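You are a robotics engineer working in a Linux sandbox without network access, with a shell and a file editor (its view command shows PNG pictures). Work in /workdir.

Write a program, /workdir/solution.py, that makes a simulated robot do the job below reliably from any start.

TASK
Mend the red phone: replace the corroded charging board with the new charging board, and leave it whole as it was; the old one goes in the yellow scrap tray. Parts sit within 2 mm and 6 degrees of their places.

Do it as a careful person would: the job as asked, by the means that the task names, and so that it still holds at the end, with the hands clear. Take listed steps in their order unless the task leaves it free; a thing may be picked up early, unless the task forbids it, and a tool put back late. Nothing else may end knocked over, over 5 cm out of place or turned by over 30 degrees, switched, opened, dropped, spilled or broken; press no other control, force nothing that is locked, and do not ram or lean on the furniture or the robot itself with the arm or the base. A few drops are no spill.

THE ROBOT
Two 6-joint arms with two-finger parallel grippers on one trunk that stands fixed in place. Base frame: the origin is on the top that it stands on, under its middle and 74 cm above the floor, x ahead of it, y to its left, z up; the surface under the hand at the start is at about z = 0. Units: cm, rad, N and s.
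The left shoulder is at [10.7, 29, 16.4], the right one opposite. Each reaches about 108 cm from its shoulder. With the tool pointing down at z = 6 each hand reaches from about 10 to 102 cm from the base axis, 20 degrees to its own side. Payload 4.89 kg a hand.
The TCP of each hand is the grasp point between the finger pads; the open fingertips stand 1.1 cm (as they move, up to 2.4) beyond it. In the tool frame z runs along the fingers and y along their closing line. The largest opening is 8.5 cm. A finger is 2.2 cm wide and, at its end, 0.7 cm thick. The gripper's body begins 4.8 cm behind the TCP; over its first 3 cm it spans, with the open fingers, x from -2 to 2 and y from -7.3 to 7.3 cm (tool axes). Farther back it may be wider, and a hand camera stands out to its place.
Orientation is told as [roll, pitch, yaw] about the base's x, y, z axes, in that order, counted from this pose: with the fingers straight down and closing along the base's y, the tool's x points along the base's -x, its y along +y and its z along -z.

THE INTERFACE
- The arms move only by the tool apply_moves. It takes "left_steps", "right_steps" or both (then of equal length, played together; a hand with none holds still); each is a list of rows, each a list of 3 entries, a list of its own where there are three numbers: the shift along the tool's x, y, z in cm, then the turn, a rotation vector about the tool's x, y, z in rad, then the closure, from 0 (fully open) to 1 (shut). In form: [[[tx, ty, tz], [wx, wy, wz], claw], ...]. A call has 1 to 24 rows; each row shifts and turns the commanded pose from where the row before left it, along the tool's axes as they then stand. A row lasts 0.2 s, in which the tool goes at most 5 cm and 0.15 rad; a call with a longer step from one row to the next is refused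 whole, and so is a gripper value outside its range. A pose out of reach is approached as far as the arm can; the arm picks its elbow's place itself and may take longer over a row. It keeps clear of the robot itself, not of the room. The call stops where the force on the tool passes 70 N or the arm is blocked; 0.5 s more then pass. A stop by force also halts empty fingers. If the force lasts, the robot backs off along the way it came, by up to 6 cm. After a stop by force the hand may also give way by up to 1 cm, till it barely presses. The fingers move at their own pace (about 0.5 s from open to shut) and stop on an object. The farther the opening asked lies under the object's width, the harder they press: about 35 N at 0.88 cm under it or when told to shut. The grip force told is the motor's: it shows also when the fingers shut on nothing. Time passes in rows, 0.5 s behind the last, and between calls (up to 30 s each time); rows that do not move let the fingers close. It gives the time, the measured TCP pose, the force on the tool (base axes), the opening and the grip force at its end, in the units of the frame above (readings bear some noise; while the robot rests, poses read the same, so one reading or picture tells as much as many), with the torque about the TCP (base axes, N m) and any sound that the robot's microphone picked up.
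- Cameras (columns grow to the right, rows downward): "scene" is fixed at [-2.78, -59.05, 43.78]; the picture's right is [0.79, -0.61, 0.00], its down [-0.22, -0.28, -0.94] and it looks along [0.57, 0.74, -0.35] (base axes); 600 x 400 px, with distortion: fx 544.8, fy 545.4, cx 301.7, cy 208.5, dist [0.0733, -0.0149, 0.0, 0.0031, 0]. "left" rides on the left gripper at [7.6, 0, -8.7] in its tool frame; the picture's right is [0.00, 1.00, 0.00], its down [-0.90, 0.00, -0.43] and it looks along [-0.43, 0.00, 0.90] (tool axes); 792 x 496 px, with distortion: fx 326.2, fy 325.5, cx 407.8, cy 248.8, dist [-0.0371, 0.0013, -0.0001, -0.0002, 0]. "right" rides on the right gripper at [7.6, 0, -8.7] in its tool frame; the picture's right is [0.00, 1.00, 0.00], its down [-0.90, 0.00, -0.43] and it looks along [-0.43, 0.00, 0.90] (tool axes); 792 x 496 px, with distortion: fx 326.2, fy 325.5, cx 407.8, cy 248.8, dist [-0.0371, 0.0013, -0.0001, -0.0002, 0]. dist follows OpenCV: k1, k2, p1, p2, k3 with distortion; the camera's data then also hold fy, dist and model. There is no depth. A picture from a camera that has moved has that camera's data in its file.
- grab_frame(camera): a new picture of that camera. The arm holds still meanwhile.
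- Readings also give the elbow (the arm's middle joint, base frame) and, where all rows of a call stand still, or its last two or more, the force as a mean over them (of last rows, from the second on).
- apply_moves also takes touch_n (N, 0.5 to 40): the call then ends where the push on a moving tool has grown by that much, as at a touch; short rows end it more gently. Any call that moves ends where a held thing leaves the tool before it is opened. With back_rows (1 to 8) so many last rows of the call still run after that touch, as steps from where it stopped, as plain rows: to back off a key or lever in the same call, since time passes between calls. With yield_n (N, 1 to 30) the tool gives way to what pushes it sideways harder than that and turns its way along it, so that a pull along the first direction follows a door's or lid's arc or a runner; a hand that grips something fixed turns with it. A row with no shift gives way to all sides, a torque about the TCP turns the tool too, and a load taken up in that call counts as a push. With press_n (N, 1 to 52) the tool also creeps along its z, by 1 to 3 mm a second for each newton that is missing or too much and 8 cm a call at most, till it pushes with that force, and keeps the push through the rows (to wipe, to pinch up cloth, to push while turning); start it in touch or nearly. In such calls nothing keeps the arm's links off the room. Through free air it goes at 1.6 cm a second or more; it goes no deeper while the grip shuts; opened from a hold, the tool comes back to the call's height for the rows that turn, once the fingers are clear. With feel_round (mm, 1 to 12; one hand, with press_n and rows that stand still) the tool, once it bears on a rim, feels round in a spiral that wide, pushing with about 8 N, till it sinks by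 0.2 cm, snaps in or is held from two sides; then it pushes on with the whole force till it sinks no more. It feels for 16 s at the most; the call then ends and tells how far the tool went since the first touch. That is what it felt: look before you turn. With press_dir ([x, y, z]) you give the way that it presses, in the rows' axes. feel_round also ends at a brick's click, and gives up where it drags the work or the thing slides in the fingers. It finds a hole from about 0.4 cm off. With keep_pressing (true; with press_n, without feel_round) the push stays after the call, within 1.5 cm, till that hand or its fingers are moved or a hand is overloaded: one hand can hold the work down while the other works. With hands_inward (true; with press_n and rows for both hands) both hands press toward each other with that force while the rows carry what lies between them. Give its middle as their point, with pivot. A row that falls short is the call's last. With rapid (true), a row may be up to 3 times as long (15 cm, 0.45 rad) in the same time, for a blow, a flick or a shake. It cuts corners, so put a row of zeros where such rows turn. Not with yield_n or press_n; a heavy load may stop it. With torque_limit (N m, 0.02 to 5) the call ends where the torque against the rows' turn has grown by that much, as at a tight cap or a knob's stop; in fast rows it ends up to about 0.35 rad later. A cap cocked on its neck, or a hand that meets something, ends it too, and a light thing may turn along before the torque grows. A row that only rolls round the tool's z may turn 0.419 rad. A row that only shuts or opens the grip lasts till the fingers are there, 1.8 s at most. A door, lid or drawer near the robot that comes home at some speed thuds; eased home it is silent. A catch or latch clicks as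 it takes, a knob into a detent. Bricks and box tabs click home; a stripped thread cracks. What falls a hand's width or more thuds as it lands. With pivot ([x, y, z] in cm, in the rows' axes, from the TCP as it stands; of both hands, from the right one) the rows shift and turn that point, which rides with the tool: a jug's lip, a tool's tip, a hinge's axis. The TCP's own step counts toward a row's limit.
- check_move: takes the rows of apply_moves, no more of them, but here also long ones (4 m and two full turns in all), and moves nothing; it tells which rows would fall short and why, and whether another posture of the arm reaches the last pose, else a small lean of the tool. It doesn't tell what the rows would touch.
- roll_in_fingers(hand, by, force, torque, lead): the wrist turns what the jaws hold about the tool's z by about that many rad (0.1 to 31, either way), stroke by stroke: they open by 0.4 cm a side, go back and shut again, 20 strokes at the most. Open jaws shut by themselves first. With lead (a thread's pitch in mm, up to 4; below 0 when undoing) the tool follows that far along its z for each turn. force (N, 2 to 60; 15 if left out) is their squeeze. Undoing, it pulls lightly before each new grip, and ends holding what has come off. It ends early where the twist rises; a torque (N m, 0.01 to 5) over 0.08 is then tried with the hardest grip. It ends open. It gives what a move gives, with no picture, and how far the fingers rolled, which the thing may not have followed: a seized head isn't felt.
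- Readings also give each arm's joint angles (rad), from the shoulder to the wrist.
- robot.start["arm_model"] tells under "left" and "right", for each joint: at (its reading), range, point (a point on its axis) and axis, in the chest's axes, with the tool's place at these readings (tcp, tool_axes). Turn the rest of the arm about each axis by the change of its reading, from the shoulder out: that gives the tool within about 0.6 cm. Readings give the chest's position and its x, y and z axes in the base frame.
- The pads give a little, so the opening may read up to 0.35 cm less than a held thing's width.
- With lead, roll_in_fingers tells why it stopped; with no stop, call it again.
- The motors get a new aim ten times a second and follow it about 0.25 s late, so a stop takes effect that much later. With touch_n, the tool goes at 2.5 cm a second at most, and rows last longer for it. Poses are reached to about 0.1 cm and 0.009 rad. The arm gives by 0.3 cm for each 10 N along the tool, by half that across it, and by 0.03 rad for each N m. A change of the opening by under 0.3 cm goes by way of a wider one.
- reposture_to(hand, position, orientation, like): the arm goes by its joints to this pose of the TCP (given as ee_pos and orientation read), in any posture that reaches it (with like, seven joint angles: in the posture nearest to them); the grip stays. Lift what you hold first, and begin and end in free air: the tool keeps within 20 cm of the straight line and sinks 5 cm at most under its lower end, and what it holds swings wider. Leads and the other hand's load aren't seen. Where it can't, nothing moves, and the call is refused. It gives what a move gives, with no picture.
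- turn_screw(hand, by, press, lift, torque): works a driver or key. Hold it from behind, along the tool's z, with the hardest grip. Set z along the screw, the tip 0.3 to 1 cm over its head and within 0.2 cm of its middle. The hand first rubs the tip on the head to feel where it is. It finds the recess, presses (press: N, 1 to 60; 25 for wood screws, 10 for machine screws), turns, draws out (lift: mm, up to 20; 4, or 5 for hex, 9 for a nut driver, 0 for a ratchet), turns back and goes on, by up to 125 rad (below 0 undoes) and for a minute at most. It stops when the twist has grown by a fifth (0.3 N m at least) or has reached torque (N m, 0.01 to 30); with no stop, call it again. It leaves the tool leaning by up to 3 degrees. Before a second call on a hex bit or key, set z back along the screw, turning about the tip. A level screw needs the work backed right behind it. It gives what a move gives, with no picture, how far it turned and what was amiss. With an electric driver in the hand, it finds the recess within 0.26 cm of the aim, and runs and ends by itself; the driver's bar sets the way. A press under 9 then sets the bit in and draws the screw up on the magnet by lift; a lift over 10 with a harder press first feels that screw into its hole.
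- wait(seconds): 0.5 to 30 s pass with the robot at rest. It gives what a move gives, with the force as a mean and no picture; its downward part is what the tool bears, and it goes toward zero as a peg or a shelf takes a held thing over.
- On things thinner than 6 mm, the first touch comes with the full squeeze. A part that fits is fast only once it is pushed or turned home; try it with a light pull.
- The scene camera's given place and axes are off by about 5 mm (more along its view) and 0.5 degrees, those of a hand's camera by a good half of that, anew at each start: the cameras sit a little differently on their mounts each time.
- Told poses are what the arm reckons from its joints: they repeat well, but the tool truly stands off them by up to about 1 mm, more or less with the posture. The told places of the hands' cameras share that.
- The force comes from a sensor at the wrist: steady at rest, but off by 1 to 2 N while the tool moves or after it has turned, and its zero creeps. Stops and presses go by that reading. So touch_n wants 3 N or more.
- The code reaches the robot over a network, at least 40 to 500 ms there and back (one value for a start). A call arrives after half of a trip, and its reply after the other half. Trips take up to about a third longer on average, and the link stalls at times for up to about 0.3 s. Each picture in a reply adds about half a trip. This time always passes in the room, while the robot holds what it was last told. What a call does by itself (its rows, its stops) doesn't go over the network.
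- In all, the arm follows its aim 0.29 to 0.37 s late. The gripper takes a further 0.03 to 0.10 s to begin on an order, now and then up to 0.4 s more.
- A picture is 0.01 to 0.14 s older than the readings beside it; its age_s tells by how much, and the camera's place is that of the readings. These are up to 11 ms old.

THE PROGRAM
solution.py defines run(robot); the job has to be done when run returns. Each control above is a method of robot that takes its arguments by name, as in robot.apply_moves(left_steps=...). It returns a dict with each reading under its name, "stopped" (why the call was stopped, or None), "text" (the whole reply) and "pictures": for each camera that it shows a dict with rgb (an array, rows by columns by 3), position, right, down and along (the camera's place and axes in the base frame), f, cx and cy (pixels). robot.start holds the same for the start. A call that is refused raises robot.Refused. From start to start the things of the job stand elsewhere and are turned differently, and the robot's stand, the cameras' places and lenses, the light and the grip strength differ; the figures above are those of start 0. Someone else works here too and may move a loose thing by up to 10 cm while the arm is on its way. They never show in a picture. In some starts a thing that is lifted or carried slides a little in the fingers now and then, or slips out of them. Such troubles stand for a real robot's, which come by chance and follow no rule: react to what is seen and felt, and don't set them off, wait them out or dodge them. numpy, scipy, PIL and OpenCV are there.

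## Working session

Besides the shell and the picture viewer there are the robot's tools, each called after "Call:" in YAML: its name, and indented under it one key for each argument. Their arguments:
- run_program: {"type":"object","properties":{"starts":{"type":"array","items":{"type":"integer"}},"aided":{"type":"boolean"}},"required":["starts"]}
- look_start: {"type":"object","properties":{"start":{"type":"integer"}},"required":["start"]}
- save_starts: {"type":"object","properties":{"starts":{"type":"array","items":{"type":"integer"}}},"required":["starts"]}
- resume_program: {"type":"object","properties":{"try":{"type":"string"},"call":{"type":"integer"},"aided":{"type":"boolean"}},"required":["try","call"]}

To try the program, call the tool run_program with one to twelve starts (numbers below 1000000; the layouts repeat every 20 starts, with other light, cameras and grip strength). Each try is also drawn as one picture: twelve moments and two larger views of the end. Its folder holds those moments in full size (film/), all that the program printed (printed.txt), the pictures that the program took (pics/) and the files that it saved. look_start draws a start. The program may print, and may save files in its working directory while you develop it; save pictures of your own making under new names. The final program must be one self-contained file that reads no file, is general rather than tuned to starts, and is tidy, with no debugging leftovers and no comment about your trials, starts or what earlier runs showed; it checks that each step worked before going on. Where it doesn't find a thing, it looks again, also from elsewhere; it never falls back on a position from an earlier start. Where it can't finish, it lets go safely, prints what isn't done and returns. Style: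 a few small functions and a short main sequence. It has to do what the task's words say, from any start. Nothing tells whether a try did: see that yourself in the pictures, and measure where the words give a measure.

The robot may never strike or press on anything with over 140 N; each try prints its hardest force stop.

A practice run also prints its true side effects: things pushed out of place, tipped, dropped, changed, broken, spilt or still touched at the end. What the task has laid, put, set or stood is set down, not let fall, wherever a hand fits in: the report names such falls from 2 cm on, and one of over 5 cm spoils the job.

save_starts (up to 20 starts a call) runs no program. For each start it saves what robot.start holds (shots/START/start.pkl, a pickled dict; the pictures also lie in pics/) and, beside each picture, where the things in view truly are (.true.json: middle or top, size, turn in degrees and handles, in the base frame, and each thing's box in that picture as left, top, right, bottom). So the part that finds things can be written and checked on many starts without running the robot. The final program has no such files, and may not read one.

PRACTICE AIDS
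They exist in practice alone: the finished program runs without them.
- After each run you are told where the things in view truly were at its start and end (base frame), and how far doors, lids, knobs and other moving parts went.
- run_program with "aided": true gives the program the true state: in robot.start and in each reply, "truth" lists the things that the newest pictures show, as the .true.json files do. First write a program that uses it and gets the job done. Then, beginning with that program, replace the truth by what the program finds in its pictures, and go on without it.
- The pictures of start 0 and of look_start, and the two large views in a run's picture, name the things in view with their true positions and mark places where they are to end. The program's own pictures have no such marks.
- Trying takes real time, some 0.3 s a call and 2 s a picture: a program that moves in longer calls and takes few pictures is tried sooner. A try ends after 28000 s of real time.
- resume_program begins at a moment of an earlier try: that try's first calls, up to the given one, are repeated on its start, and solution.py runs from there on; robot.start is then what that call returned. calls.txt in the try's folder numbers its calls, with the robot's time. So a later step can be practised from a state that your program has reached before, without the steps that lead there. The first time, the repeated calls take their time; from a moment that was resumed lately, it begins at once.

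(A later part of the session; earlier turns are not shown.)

Call:
run_program:
  starts: [3,14,7]
  aided: true

```text
start 3: the program ran to its end; ended at 1087 s after 774 calls; force stops 0; side effects: none; picture: runs/024_start3/film.png
truly, at the start (base frame, cm): new charging board middle [27.8, -9.5, 1.7], turned -90.0 degrees; red back shell middle [38.8, 13.5, 3.9], turned -90.0 degrees; fix scrap top [43.8, -16.5, 1.2], turned -90.0 degrees; yellow scrap tray middle [43.8, -16.5, 1.9], turned -90.0 degrees; phone repair leaflet middle [64.6, 10.5, 13.3], turned -91.0 degrees; clamped phone middle [38.8, 13.5, 2.3], turned -90.0 degrees; green repair board middle [36.8, 13.5, 0.8], turned -90.0 degrees
truly, at the end (base frame, cm): red back shell middle [38.8, 13.5, 3.9], turned -90.0 degrees; corroded charging board middle [43.8, -16.5, 1.4], turned -180.0 degrees; fix scrap top [43.8, -16.5, 1.2], turned -90.0 degrees; yellow scrap tray middle [43.8, -16.5, 1.9], turned -90.0 degrees; phone repair leaflet middle [64.6, 10.5, 13.3], turned -91.0 degrees; clamped phone middle [38.8, 13.5, 2.3], turned -90.0 degrees; green repair board middle [36.8, 13.5, 0.8], turned -90.0 degrees
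back shell: dropped on purpose
back shell: the phone holder is not where it was expected
connector cover: dropped on purpose
connector cover: the fingers did not close on it
connector cover: the fingers came down on something
corroded board: dropped on purpose
new board: it slipped out of the fingers
new board: it lies askew in the fingers
flex strip: dropped on purpose
flex strip: the phone holder is not where it was expected
flex strip: the fingers came down on something
flex strip: it lies askew in the fingers
coil: dropped on purpose
coil: it lies askew in the fingers
back shell: dropped on purpose
END t 1087.1

start 14: the program ran to its end; ended at 824 s after 557 calls; force stops 0; side effects: none; picture: runs/024_start14/film.png
truly, at the start (base frame, cm): new charging board middle [22.8, -9.5, 1.7], turned -90.0 degrees; red back shell middle [33.8, 13.5, 3.9], turned -90.0 degrees; fix scrap top [38.8, -16.5, 1.2], turned -90.0 degrees; phone repair leaflet middle [59.0, 13.5, 13.3], turned -90.0 degrees; yellow scrap tray middle [38.8, -16.5, 1.9], turned -90.0 degrees; clamped phone middle [33.8, 13.5, 2.3], turned -90.0 degrees; green repair board middle [31.8, 13.5, 0.8], turned -90.0 degrees
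truly, at the end (base frame, cm): new charging board middle [33.7, 19.6, 3.0], turned -90.0 degrees; brown flex strip middle [40.2, 20.7, 1.4], turned -84.0 degrees; black speaker module middle [42.8, 32.8, 1.1], turned -90.0 degrees; silver connector cover middle [33.6, 0.5, 1.1], turned -90.0 degrees; grey charging coil middle [44.1, 12.8, 1.3], turned -90.0 degrees; red back shell middle [33.9, 35.8, 2.3], turned -90.0 degrees; corroded charging board middle [38.9, -16.6, 1.4], turned -180.0 degrees; fix scrap top [38.8, -16.5, 1.2], turned -90.0 degrees; phone repair leaflet middle [59.0, 13.5, 13.3], turned -90.0 degrees; clamped phone middle [33.8, 13.5, 2.3], turned -90.0 degrees; green repair board middle [31.8, 13.5, 0.8], turned -90.0 degrees; yellow scrap tray middle [38.8, -16.5, 1.9], turned -90.0 degrees
speaker: dropped on purpose
flex strip: dropped on purpose
corroded board: dropped on purpose
flex strip: dropped on purpose
flex strip: the fingers did not close on it
flex strip: the fingers came down on something
flex strip: the fingers did not close on it
flex strip: the flex strip is not where it was expected
flex strip: the flex strip is not where it was expected
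flex strip: the flex strip is not where it was expected
flex strip: the flex strip is not where it was expected
flex strip: the flex strip is not where it was expected
flex strip: the flex strip is not where it was expected
flex strip: the flex strip is not where it was expected
flex strip: the flex strip is not where it was expected
Stopped: the flex strip gave trouble 12 times. Not done:
  put in (flex strip)
  put in (speaker)
  put in (connector cover)
  put in (coil)
  put in (back shell)
  check tray (corroded board)
END t 823.4

start 7: the program ran to its end; ended at 1020 s after 692 calls; force stops 0; side effects: none; picture: runs/024_start7/film.png
truly, at the start (base frame, cm): new charging board middle [27.8, -4.5, 1.7], turned -90.0 degrees; red back shell middle [38.8, 18.5, 3.9], turned -90.0 degrees; fix scrap top [43.8, -11.5, 1.2], turned -90.0 degrees; yellow scrap tray middle [43.8, -11.5, 1.9], turned -90.0 degrees; phone repair leaflet middle [64.6, 23.0, 13.3], turned -90.0 degrees; clamped phone middle [38.8, 18.5, 2.3], turned -90.0 degrees; green repair board middle [36.8, 18.5, 0.8], turned -90.0 degrees
truly, at the end (base frame, cm): new charging board middle [38.9, 24.7, 3.0], turned -89.0 degrees; brown flex strip middle [45.9, 14.0, 1.5], turned -90.0 degrees; black speaker module middle [49.4, 25.5, 1.1], turned -90.0 degrees; silver connector cover middle [38.8, 5.1, 1.1], turned -90.0 degrees; grey charging coil middle [49.4, 18.7, 1.3], turned -90.0 degrees; red back shell middle [38.8, 40.6, 2.3], turned -90.0 degrees; corroded charging board middle [43.8, -11.4, 1.4], turned -180.0 degrees; fix scrap top [43.8, -11.5, 1.2], turned -90.0 degrees; phone repair leaflet middle [64.6, 23.0, 13.3], turned -90.0 degrees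; clamped phone middle [38.8, 18.6, 2.3], turned -90.0 degrees; green repair board middle [36.8, 18.5, 0.8], turned -90.0 degrees; yellow scrap tray middle [43.8, -11.5, 1.9], turned -90.0 degrees
back shell: dropped on purpose
speaker: dropped on purpose
flex strip: dropped on purpose
new board: it slipped out of the fingers
new board: it slipped out of the fingers
flex strip: the flex strip is not where it was expected
flex strip: dropped on purpose
flex strip: the fingers came down on something
flex strip: it lies askew in the fingers
flex strip: it does not sit home
flex strip: it lies askew in the fingers
flex strip: it does not sit home
flex strip: it lies askew in the fingers
flex strip: it does not sit home
flex strip: it lies askew in the fingers
flex strip: it slipped out of the fingers
flex strip: the fingers came down on something
Stopped: the flex strip gave trouble 12 times. Not done:
  put in (flex strip)
  put in (speaker)
  put in (connector cover)
  put in (coil)
  put in (back shell)
  check tray (corroded board)
END t 1020.2
```

```bash
cd /workdir; sed -n '/== put_in flex/,$p' runs/024_start14/log.txt | grep -v -E "survey|stand_over|sight/go|^!!  " | cut -c1-215 | head -60
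```

```text
== put_in flex strip t=429.5
  #313 440.4 put_in/pick/go n=6 [42.46, 28.36, 7.07] [0.002, 0.005, 1.565] F [-0.2, -0.3, -0.2] gap 2.04 0.1  
 FIT v77 flex strip put_in/pick/confirm [42.454 23.546  1.466  0.     0.    -0.006] [0.9] hand [ 0.023 -4.781 -5.644  0.004] TRUE [42.5, 23.5, 1.2] -90.0 0 0.1s
  #316 443.5 put_in/pick/settle/go n=2 [42.47, 28.35, 4.18] [0.002, 0.004, 1.565] F [-0.2, -0.1, -0.4] gap 2.04 0.1  
  #317 446.3 put_in/pick/feel_down n=9 [42.49, 28.36, 3.24] [0.002, 0.004, 1.565] F [0.4, -0.4, 0.4] gap 2.04 0.0  
   FEEL from [-0.015 -0.045  0.7   -0.004  0.002  0.   ] to [ 0.005 -0.035 -0.24 ]
  #318 447.4 put_in/pick n=1 [42.46, 28.37, 3.45] [0.002, 0.004, 1.565] F [0.1, 0.0, 0.4] gap 2.04 0.0  
 FIT v78 flex strip put_in/pick/confirm [42.458 23.52   1.522  0.001  0.    -0.006] [0.89] hand [ 0.03  -4.842 -1.937  0.005] TRUE [42.5, 23.5, 1.2] -90.0 0 0.1s
  #321 451.1 put_in/pick/grip/fingers n=3 [42.47, 28.38, 3.52] [0.0, 0.004, 1.565] F [0.1, -0.1, -0.1] gap 1.27 33.4  
  #322 453.7 put_in/pick/rise/go n=8 [42.46, 28.36, 7.26] [0.0, 0.004, 1.565] F [0.0, -0.2, -0.5] gap 1.27 33.1  
  #323 455.9 put_in/carry n=3 [37.38, 22.67, 7.18] [0.0, 0.0, 1.566] F [0.2, 0.1, 0.1] gap 2.09 0.0  
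  #324 457.1 put_in/carry n=1 [37.38, 22.67, 7.18] [0.0, 0.0, 1.566] F [0.5, 0.1, -0.1] gap 2.09 0.1  
!! DROP ('put_in', 'flex strip') 0.58 [37.399 17.869  5.212  0.002  0.    -0.005]
!! flex strip: dropped on purpose
  #325 458.2 rise/go n=1 [37.39, 22.65, 8.36] [-0.002, 0.0, 1.566] F [0.1, 0.1, -0.3] gap 2.09 0.1  
 FIT v81 flex strip put_in/locate/sight [40.147 20.674  2.246 -0.004  0.183 -0.012] [0.54] hand [  2.919   4.871 -17.794  -0.004] TRUE [40.1, 20.7, 1.5] -91.0 90 0.5s
 FIT v83 flex strip put_in/locate/sight [40.251 20.748  1.995  0.02   1.058  0.008] [0.47, 0.47] hand [  0.358  -4.7   -10.295   0.02 ] TRUE [40.1, 20.7, 1.5] -91.0 90 0.9s
  #341 478.7 put_in/pick/go n=4 [40.83, 25.54, 7.61] [0.401, -0.003, 1.569] F [-0.3, 0.3, 1.4] gap 1.99 0.0  
 FIT v84 flex strip put_in/pick/confirm [40.253 20.739  1.827  0.017  1.058  0.005] [0.58] hand [ 1.724 -4.832 -5.524  0.006] TRUE [40.1, 20.7, 1.5] -91.0 90 0.1s
  #344 481.8 put_in/pick/settle/go n=2 [41.95, 25.46, 6.5] [0.403, -0.005, 1.567] F [0.1, 0.2, 0.8] gap 1.99 0.0  
  #345 483.0 put_in/pick/settle/go n=1 [41.94, 25.64, 6.48] [0.402, -0.005, 1.569] F [-0.1, 0.0, 1.4] gap 1.99 0.1  
  #346 484.1 put_in/pick/settle/go n=1 [41.96, 25.61, 6.48] [0.401, -0.005, 1.567] F [-0.2, 0.2, 1.2] gap 1.99 0.0  
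  #347 489.9 put_in/pick/feel_down n=24 [40.97, 25.61, 4.09] [0.401, -0.005, 1.567] F [0.4, 0.3, 0.0] gap 1.99 0.1  
  #348 491.6 put_in/pick/feel_down n=4 [40.82, 25.6, 3.77] [0.403, -0.003, 1.569] F [1.2, -0.6, 2.4] gap 1.99 0.1  
   FEEL from [-0.009  0.044  2.796  0.001  0.001  0.002] to [-0.004  0.018 -0.144]
  #349 492.8 put_in/pick n=1 [40.8, 25.61, 3.86] [0.401, -0.005, 1.567] F [0.0, 0.3, -0.2] gap 1.99 0.1  
 FIT v85 flex strip put_in/pick/confirm [40.239 20.568  1.704  0.013  1.058  0.001] [0.64] hand [ 0.328 -5.055 -2.186  0.005] TRUE [40.1, 20.7, 1.5] -91.0 90 0.1s
  #352 496.3 put_in/pick/grip/fingers n=3 [40.82, 25.62, 3.89] [0.403, -0.005, 1.569] F [0.1, 0.2, -0.3] gap 0.6 11.9  
  #353 497.7 put_in/pick/grip/fingers n=1 [40.82, 25.62, 3.88] [0.403, -0.005, 1.569] F [0.1, 0.2, -0.2] gap 1.99 0.1  
!! flex strip: the fingers did not close on it
  #354 499.6 rise/go n=5 [40.87, 25.58, 8.79] [0.402, -0.005, 1.569] F [-0.3, -0.2, -0.1] gap 1.99 0.1  
 FIT v88 flex strip put_in/locate/sight [39.951 20.831  1.512  0.051 -0.824 -0.034] [0.51] hand [ -0.074   2.231 -18.558   0.05 ] TRUE [40.0, 20.7, 1.5] -90.0 90 0.3s
 FIT v90 flex strip put_in/locate/sight [40.224 20.726  1.951  0.015  1.087  0.02 ] [0.49, 0.49] hand [  0.461  -4.853 -10.36    0.015] TRUE [40.0, 20.7, 1.5] -90.0 90 0.9s
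  #370 519.9 put_in/pick/go n=4 [40.86, 15.9, 7.58] [0.399, -0.007, 1.58] F [0.1, -0.1, -0.2] gap 1.99 0.1  
 FIT v91 flex strip put_in/pick/confirm [40.221 20.759  1.793 -0.03   1.087 -0.03 ] [0.65] hand [ 1.808  4.904 -5.567 -0.016] TRUE [40.0, 20.7, 1.5] -90.0 90 0.1s
  #373 522.8 put_in/pick/settle/go n=1 [41.86, 15.91, 6.53] [0.4, 0.005, 1.559] F [0.1, -0.5, -0.1] gap 1.99 0.0  
  #374 528.3 put_in/pick/feel_down n=24 [41.06, 15.95, 4.58] [0.4, 0.005, 1.557] F [0.5, 0.4, 0.8] gap 1.99 0.3  stopped in row 23 (right hand): TOUCH
  #375 529.9 put_in/pick/feel_down n=9 [41.05, 15.93, 4.58] [0.4, 0.005, 1.557] F [0.1, 0.2, 0.8] gap 1.99 0.0  stopped in row 4 (right hand): TOUCH
   FEEL from [-0.025 -0.005  2.839  0.001  0.    -0.   ] to [-0.012  0.018  0.727]
!! flex strip: the fingers came down on something
  #376 531.6 rise/go n=4 [41.02, 15.92, 8.78] [0.4, 0.005, 1.557] F [-0.2, -0.1, -0.6] gap 1.99 0.1  
 FIT v94 flex strip put_in/locate/sight [39.926 20.849  1.495  0.052 -0.804 -0.035] [0.58] hand [  0.03    2.126 -18.541   0.055] TRUE [40.0, 20.7, 1.5] -90.0 90 0.3s
 FIT v96 flex strip put_in/locate/sight [40.199 20.728  1.821  0.068  1.077  0.067] [0.47, 0.47] hand [  0.609  -4.862 -10.426   0.071] TRUE [40.0, 20.7, 1.5] -90.0 90 0.8s
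  #392 555.4 put_in/pick/go n=24 [40.72, 25.57, 7.73] [-0.386, 0.014, -1.421] F [1.8, 3.4, 2.3] gap 1.63 0.0  
  #393 556.6 put_in/pick/go n=1 [40.68, 25.52, 7.49] [-0.4, 0.011, -1.545] F [2.0, 3.9, 1.7] gap 1.63 0.0  
 FIT v97 flex strip put_in/pick/confirm [40.152 20.4    1.67   0.065  1.078  0.063] [0.58] hand [-1.62   5.158 -5.562  0.033] TRUE [40.0, 20.7, 1.5] -90.0 90 0.1s
  #396 559.7 put_in/pick/settle/go n=2 [41.8, 25.27, 6.54] [-0.401, 0.011, -1.545] F [1.1, 3.7, 2.1] gap 1.63 0.1  
  #397 565.4 put_in/pick/feel_down n=24 [40.74, 25.26, 4.09] [-0.401, 0.011, -1.545] F [1.0, -0.7, 0.3] gap 1.63 0.0  
  #398 567.2 put_in/pick/feel_down n=4 [40.65, 25.19, 3.88] [-0.401, 0.011, -1.543] F [0.3, 0.3, 0.4] gap 1.63 0.1  stopped in row 4 (right hand): TOUCH
   FEEL from [ 0.028 -0.041  2.885  0.004 -0.001  0.003] to [ 0.053  0.05  -0.012]
  #399 568.4 put_in/pick n=1 [40.67, 25.25, 3.87] [-0.398, 0.017, -1.553] F [-0.6, 0.0, 0.7] gap 1.63 0.1  
 FIT v98 flex strip put_in/pick/confirm [40.2   20.342  1.856  0.026  1.078  0.019] [0.43] hand [-0.238  4.942 -2.005  0.005] TRUE [40.0, 20.7, 1.5] -90.0 90 0.1s
  #402 572.3 put_in/pick/grip/fingers n=3 [41.01, 25.26, 4.19] [-0.398, 0.019, -1.553] F [1.4, 0.9, 0.5] gap 0.19 0.1  stopped in row 3 (right hand): the held thing left the tool; the commanded pose is now the
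  #403 573.6 put_in/pick/grip/fingers n=1 [40.88, 25.3, 4.22] [-0.398, 0.019, -1.553] F [-0.5, 0.3, 0.0] gap 1.99 0.1  
!! flex strip: the fingers did not close on it
  #404 575.4 rise/go n=4 [40.88, 25.26, 8.85] [-0.398, 0.019, -1.553] F [-0.4, 0.2, -0.5] gap 1.99 0.1  
 FIT v101 flex strip put_in/locate/sight [40.241 20.648  2.196 -0.015  0.777  0.097] [0.5] hand [  0.371   2.349 -17.852  -0.016] TRUE [40.2, 20.7, 1.4] -84.0 72 0.3s
 FIT v103 flex strip put_in/locate/sight [40.302 20.769  1.741  0.009  0.836  0.112] [0.53, 0.55] hand [  0.332  -4.7   -10.528   0.008] TRUE [40.2, 20.7, 1.4] -84.0 72 0.6s
  #421 604.3 put_in/pick/go n=24 [41.45, 15.99, 7.53] [-0.401, 0.005, -1.461] F [-0.2, 0.2, -0.2] gap 1.61 0.0  
 FIT v104 flex strip put_in/pick/confirm NONE TRUE [40.2, 20.7, 1.4] -84.0 72 0.1s
```

```bash
cd /workdir; sed -n '/== put_in flex/,$p' runs/024_start7/log.txt | grep -E "FIT.*flex|!!|FEEL|snap|pop|grip/" | grep -v "^!!  " | cut -c1-215 | head -100
```

```text
 FIT v91 flex strip put_in/pick/confirm NONE TRUE [51.1, 1.7, 1.2] -91.0 0 0.1s
!! flex strip: the flex strip is not where it was expected
 FIT v94 flex strip put_in/locate/sight [51.139  1.657  1.515  0.004 -0.038 -0.022] [0.96] hand [  4.77   -4.941 -18.426   0.006] TRUE [51.1, 1.7, 1.2] -91.0 0 0.4s
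 FIT v96 flex strip put_in/locate/sight [51.16   1.67   1.471  0.004 -0.062 -0.023] [0.95, 0.94] hand [  4.786  -4.813 -10.779   0.006] TRUE [51.1, 1.7, 1.2] -91.0 0 0.8s
 FIT v97 flex strip put_in/pick/confirm [51.137  1.685  1.49   0.004 -0.061 -0.022] [0.92] hand [-0.243 -4.756 -5.747  0.002] TRUE [51.1, 1.7, 1.2] -91.0 0 0.1s
   FEEL from [-0.047  0.014  0.866 -0.002  0.002  0.001] to [-0.081  0.06  -0.164]
 FIT v98 flex strip put_in/pick/confirm [51.159  1.682  1.485  0.004 -0.061 -0.022] [0.93] hand [ 0.07  -4.909 -2.063  0.002] TRUE [51.1, 1.7, 1.2] -91.0 0 0.1s
  #402 597.5 put_in/pick/grip/fingers n=3 [51.07, 6.59, 3.56] [-0.059, -0.002, 1.55] F [-0.7, -0.1, -0.2] gap 1.33 28.3  
!! DROP ('put_in', 'flex strip') 0.92 [39.787 17.53   5.205  0.    -0.005 -0.002]
!! flex strip: dropped on purpose
 FIT v101 flex strip put_in/locate/sight [43.685 14.472  2.084 -0.004 -0.042 -0.051] [0.68] hand [  3.517  -1.153 -17.861  -0.002] TRUE [43.6, 14.5, 2.4] -93.0 180 0.3s
 FIT v103 flex strip put_in/locate/sight [43.605 14.467  2.298  0.003  0.015 -0.048] [0.65, 0.66] hand [-0.421 -4.782 -9.882  0.005] TRUE [43.6, 14.5, 2.4] -93.0 180 0.6s
 FIT v104 flex strip put_in/pick/confirm [43.625 14.473  2.384  0.    -0.    -0.048] [0.69] hand [ 0.051 -4.825 -4.78   0.003] TRUE [43.6, 14.5, 2.4] -93.0 180 0.1s
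   FEEL from [-0.039 -0.008  0.822 -0.004  0.007  0.007] to [0.011 0.004 0.832]
!! flex strip: the fingers came down on something
 FIT v107 flex strip put_in/locate/sight [43.673 15.369  2.056  0.055  0.043 -0.048] [0.67] hand [ -0.35    2.897 -17.853   0.055] TRUE [43.6, 14.5, 2.4] -93.0 180 0.3s
 FIT v109 flex strip put_in/locate/sight [43.629 14.498  2.316 -0.004  0.006 -0.046] [0.65, 0.68] hand [-0.412 -5.674 -9.912 -0.004] TRUE [43.6, 14.5, 2.4] -93.0 180 0.6s
 FIT v110 flex strip put_in/pick/confirm [43.646 14.375  2.504 -0.    -0.    -0.049] [0.65] hand [ 0.086  4.685 -4.596 -0.002] TRUE [43.6, 14.5, 2.4] -93.0 180 0.1s
   FEEL from [-0.058 -0.034  0.703  0.002 -0.002 -0.005] to [-0.018 -0.022 -0.117]
 FIT v111 flex strip put_in/pick/confirm [43.629 14.311  2.582 -0.001 -0.    -0.05 ] [0.64] hand [-0.002  4.784 -1.947 -0.003] TRUE [43.6, 14.5, 2.4] -93.0 180 0.1s
  #454 668.0 put_in/pick/grip/fingers n=3 [43.37, 9.53, 4.52] [-0.002, -0.002, 1.517] F [0.1, -0.1, -0.4] gap 1.3 28.5  
 FIT v112 flex strip put_in/lower_into/measure_hold NONE TRUE [38.8, 19.0, 5.1] -90.0 180 0.3s
!! flex strip: it lies askew in the fingers
   FEEL from [-0.038 -0.031  0.49   0.004 -0.002  0.002] to [ 0.011  0.016 -0.19 ]
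 FIT v113 flex strip park/set_down/confirm [47.506  8.629  1.245 -0.    -0.    -0.004] [0.67] hand [-0.03   4.804 -7.183 -0.012] TRUE [47.4, 8.7, 1.2] -90.0 180 0.1s
 FIT v116 flex strip put_in/pick/confirm [47.499  8.717  1.189 -0.    -0.    -0.003] [0.7] hand [-0.028 -4.68  -5.953  0.009] TRUE [47.4, 8.7, 1.2] -90.0 180 0.1s
   FEEL from [ 0.039 -0.008  0.709 -0.009  0.    -0.002] to [ 0.058 -0.057  0.019]
 FIT v117 flex strip put_in/pick/confirm [47.507  8.7    1.207 -0.    -0.001 -0.001] [0.72] hand [ 0.051 -4.91  -2.103 -0.   ] TRUE [47.4, 8.7, 1.2] -90.0 180 0.1s
  #480 707.1 put_in/pick/grip/fingers n=3 [47.48, 13.61, 3.3] [0.0, 0.0, 1.566] F [-0.2, -0.3, -0.1] gap 1.3 28.6  
 FIT v118 flex strip put_in/lower_into/measure_hold NONE TRUE [38.8, 18.9, 5.2] -90.0 180 0.3s
   FEEL from [ 0.032  0.053  0.544  0.001 -0.001 -0.001] to [0.033 0.023 0.014]
   FEEL from [ 0.01  -0.035  0.47  -0.    -0.    -0.003] to [ 0.02  -0.025  0.34 ]
   FEEL from [ 0.014 -0.005  0.56  -0.    -0.     0.005] to [0.024 0.015 0.35 ]
 FIT v119 flex strip put_in/check_seat/confirm [38.889 18.988  3.534  0.023 -0.024 -0.003] [0.68] hand [ 0.116 -4.68  -4.     0.026] TRUE [38.8, 19.0, 3.6] -90.0 180 0.1s
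!! flex strip: it does not sit home
 FIT v122 flex strip put_in/pick/confirm [38.91  18.987  3.493  0.023 -0.024 -0.004] [0.68] hand [ 0.03  -4.815 -3.559 -0.   ] TRUE [38.8, 19.0, 3.6] -90.0 180 0.1s
   FEEL from [-0.021 -0.054  0.728 -0.002  0.003 -0.005] to [ 0.024 -0.038  0.116]
 FIT v123 flex strip put_in/pick/confirm [38.899 18.772  3.758  0.023 -0.024 -0.003] [0.65] hand [-0.033 -5.014 -1.947 -0.   ] TRUE [38.8, 19.0, 3.6] -90.0 180 0.1s
  #519 766.4 put_in/pick/grip/fingers n=3 [38.81, 23.73, 5.85] [-0.023, -0.021, 1.571] F [0.4, -0.4, -0.1] gap 1.3 34.0  
 FIT v124 flex strip put_in/lower_into/measure_hold [38.751 18.721  5.357  0.008 -0.004 -0.001] [0.75] hand [-0.014 -5.13  -1.869  0.013] TRUE [38.7, 19.0, 5.1] -90.0 178 0.3s
!! flex strip: it lies askew in the fingers
   FEEL from [-0.036 -0.006  0.468 -0.005 -0.002  0.001] to [-0.025 -0.001  0.078]
 FIT v125 flex strip park/set_down/confirm [47.569  8.803  1.216  0.    -0.     0.011] [0.69] hand [ 0.073 -4.718 -7.201  0.018] TRUE [47.5, 8.8, 1.2] -89.0 180 0.1s
 FIT v128 flex strip put_in/pick/confirm [47.535  8.812  1.165  0.    -0.     0.012] [0.69] hand [ 0.039 -4.87  -5.905 -0.002] TRUE [47.5, 8.8, 1.2] -89.0 180 0.1s
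   FEEL from [ 0.024  0.029  0.731  0.002  0.005 -0.002] to [0.014 0.029 0.071]
 FIT v129 flex strip put_in/pick/confirm [47.552  8.834  1.204  0.    -0.001  0.011] [0.69] hand [ 0.01  -4.86  -2.086 -0.002] TRUE [47.5, 8.8, 1.2] -89.0 180 0.1s
  #545 804.1 put_in/pick/grip/fingers n=3 [47.48, 13.68, 3.3] [-0.006, -0.002, 1.581] F [0.2, -0.1, 0.1] gap 1.3 27.8  
 FIT v130 flex strip put_in/lower_into/measure_hold NONE TRUE [38.8, 18.8, 5.2] -90.0 180 0.3s
   FEEL from [-0.056 -0.045  0.621  0.006 -0.002  0.002] to [-0.019 -0.037  0.04 ]
   FEEL from [-0.045  0.008  0.53   0.007 -0.007  0.003] to [ 0.015 -0.002  0.32 ]
   FEEL from [-0.036 -0.002  0.53  -0.001  0.002 -0.006] to [-0.006 -0.022  0.34 ]
 FIT v131 flex strip put_in/check_seat/confirm [38.864 18.83   3.554  0.024 -0.024  0.006] [0.69] hand [ 0.071 -4.852 -4.076  0.026] TRUE [38.8, 18.9, 3.6] -90.0 180 0.1s
!! flex strip: it does not sit home
 FIT v134 flex strip put_in/pick/confirm [38.881 18.844  3.543  0.024 -0.025  0.007] [0.65] hand [-0.015 -4.79  -3.578  0.001] TRUE [38.8, 18.9, 3.6] -90.0 180 0.1s
   FEEL from [ 0.005  0.014  0.791 -0.001  0.003 -0.001] to [0.008 0.017 0.071]
 FIT v135 flex strip put_in/pick/confirm [38.864 18.653  3.769  0.023 -0.025  0.007] [0.66] hand [-0.028 -5.063 -1.955  0.   ] TRUE [38.8, 18.9, 3.6] -90.0 180 0.1s
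  #586 865.9 put_in/pick/grip/fingers n=3 [38.71, 23.67, 5.82] [-0.023, -0.021, 1.578] F [0.5, 0.0, 0.4] gap 1.3 28.1  
 FIT v136 flex strip put_in/lower_into/measure_hold [38.687 18.704  5.303  0.014 -0.005 -0.003] [0.74] hand [ 0.001 -5.174 -1.856  0.01 ] TRUE [38.7, 19.0, 5.0] -90.0 178 0.3s
!! flex strip: it lies askew in the fingers
   FEEL from [0.004 0.008 0.405 0.005 0.003 0.   ] to [-0.005  0.032  0.075]
 FIT v137 flex strip park/set_down/confirm [47.475  8.849  1.247  0.    -0.    -0.006] [0.72] hand [ 0.02  -4.816 -7.137  0.005] TRUE [47.4, 8.9, 1.2] -90.0 180 0.1s
 FIT v140 flex strip put_in/pick/confirm [47.493  8.883  1.17   0.001 -0.    -0.007] [0.72] hand [-0.027 -4.797 -5.99   0.001] TRUE [47.4, 8.9, 1.2] -90.0 180 0.1s
   FEEL from [ 0.033 -0.012  0.715 -0.001 -0.002 -0.002] to [ 0.053 -0.052  0.045]
 FIT v141 flex strip put_in/pick/confirm [47.48   8.863  1.25   0.    -0.001 -0.006] [0.71] hand [-0.061 -4.937 -2.08   0.   ] TRUE [47.4, 8.9, 1.2] -90.0 180 0.1s
  #612 903.0 put_in/pick/grip/fingers n=3 [47.58, 13.79, 3.33] [-0.002, 0.0, 1.562] F [-0.2, 0.2, 0.7] gap 1.3 29.3  
 FIT v142 flex strip put_in/lower_into/measure_hold NONE TRUE [38.8, 18.8, 5.2] -90.0 180 0.3s
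   FEEL from [-0.032 -0.005  0.609 -0.002 -0.002 -0.003] to [-0.013  0.015  0.039]
   FEEL from [-0.02  -0.028  0.55  -0.002 -0.002 -0.   ] to [-0.    -0.018  0.34 ]
   FEEL from [ 0.013 -0.018  0.51   0.003  0.005  0.009] to [0.013 0.012 0.35 ]
 FIT v143 flex strip put_in/check_seat/confirm [38.944 19.01   3.579  0.001 -0.026 -0.008] [0.7] hand [ 0.13  -4.648 -3.992 -0.001] TRUE [38.9, 19.0, 3.6] -90.0 180 0.1s
!! flex strip: it does not sit home
 FIT v146 flex strip put_in/pick/confirm [38.946 18.972  3.598  0.001 -0.026 -0.009] [0.67] hand [-0.044 -4.85  -3.627  0.006] TRUE [38.9, 19.0, 3.6] -90.0 180 0.1s
   FEEL from [ 0.001  0.01   0.776 -0.006 -0.005 -0.001] to [0.013 0.04  0.096]
 FIT v147 flex strip put_in/pick/confirm [38.928 18.779  3.861  0.001 -0.026 -0.007] [0.68] hand [-0.009 -5.047 -1.825 -0.008] TRUE [38.9, 19.0, 3.6] -90.0 180 0.1s
  #651 960.8 put_in/pick/grip/fingers n=3 [38.99, 23.77, 5.8] [-0.024, -0.009, 1.567] F [0.1, -0.2, -0.6] gap 1.3 27.8  
 FIT v148 flex strip put_in/lower_into/measure_hold NONE TRUE [38.9, 19.1, 4.9] -90.0 178 0.3s
   FEEL from [ 0.007 -0.021  0.578  0.001  0.001  0.006] to [-0.002 -0.003  0.288]
 FIT v149 flex strip put_in/lower_into/measure_hold NONE TRUE [38.9, 19.0, 4.9] -90.0 178 0.3s
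   FEEL from [ 0.01  -0.05   0.603  0.    -0.001 -0.006] to [0.03  0.027 0.292]
 FIT v150 flex strip put_in/lower_into/measure_hold [38.874 18.629  5.234  0.027 -0.001 -0.007] [0.74] hand [-0.003 -5.138 -1.87   0.018] TRUE [38.8, 18.9, 4.9] -90.0 178 0.3s
!! flex strip: it lies askew in the fingers
!! flex strip: it slipped out of the fingers
 FIT v153 flex strip put_in/locate/sight [46.283 13.825  1.895  0.067  0.71   0.036] [0.51] hand [ -0.073   7.349 -18.11    0.064] TRUE [45.9, 14.0, 1.5] -90.0 132 0.3s
 FIT v155 flex strip put_in/locate/sight [46.258 13.991  2.011  0.006  0.837  0.008] [0.52, 0.56] hand [ -0.034  -4.64  -10.21    0.003] TRUE [45.9, 14.0, 1.5] -90.0 132 0.6s
 FIT v156 flex strip put_in/pick/confirm [46.301 13.978  1.222  0.002  0.837  0.002] [0.4] hand [ 1.906 -4.852 -6.172  0.002] TRUE [45.9, 14.0, 1.5] -90.0 132 0.1s
   FEEL from [ 0.011  0.004  2.351 -0.001  0.     0.005] to [ 0.005 -0.016  1.491]
!! flex strip: the fingers came down on something
!! Stopped: the flex strip gave trouble 12 times. Not done:
!! END t 1020.2
```

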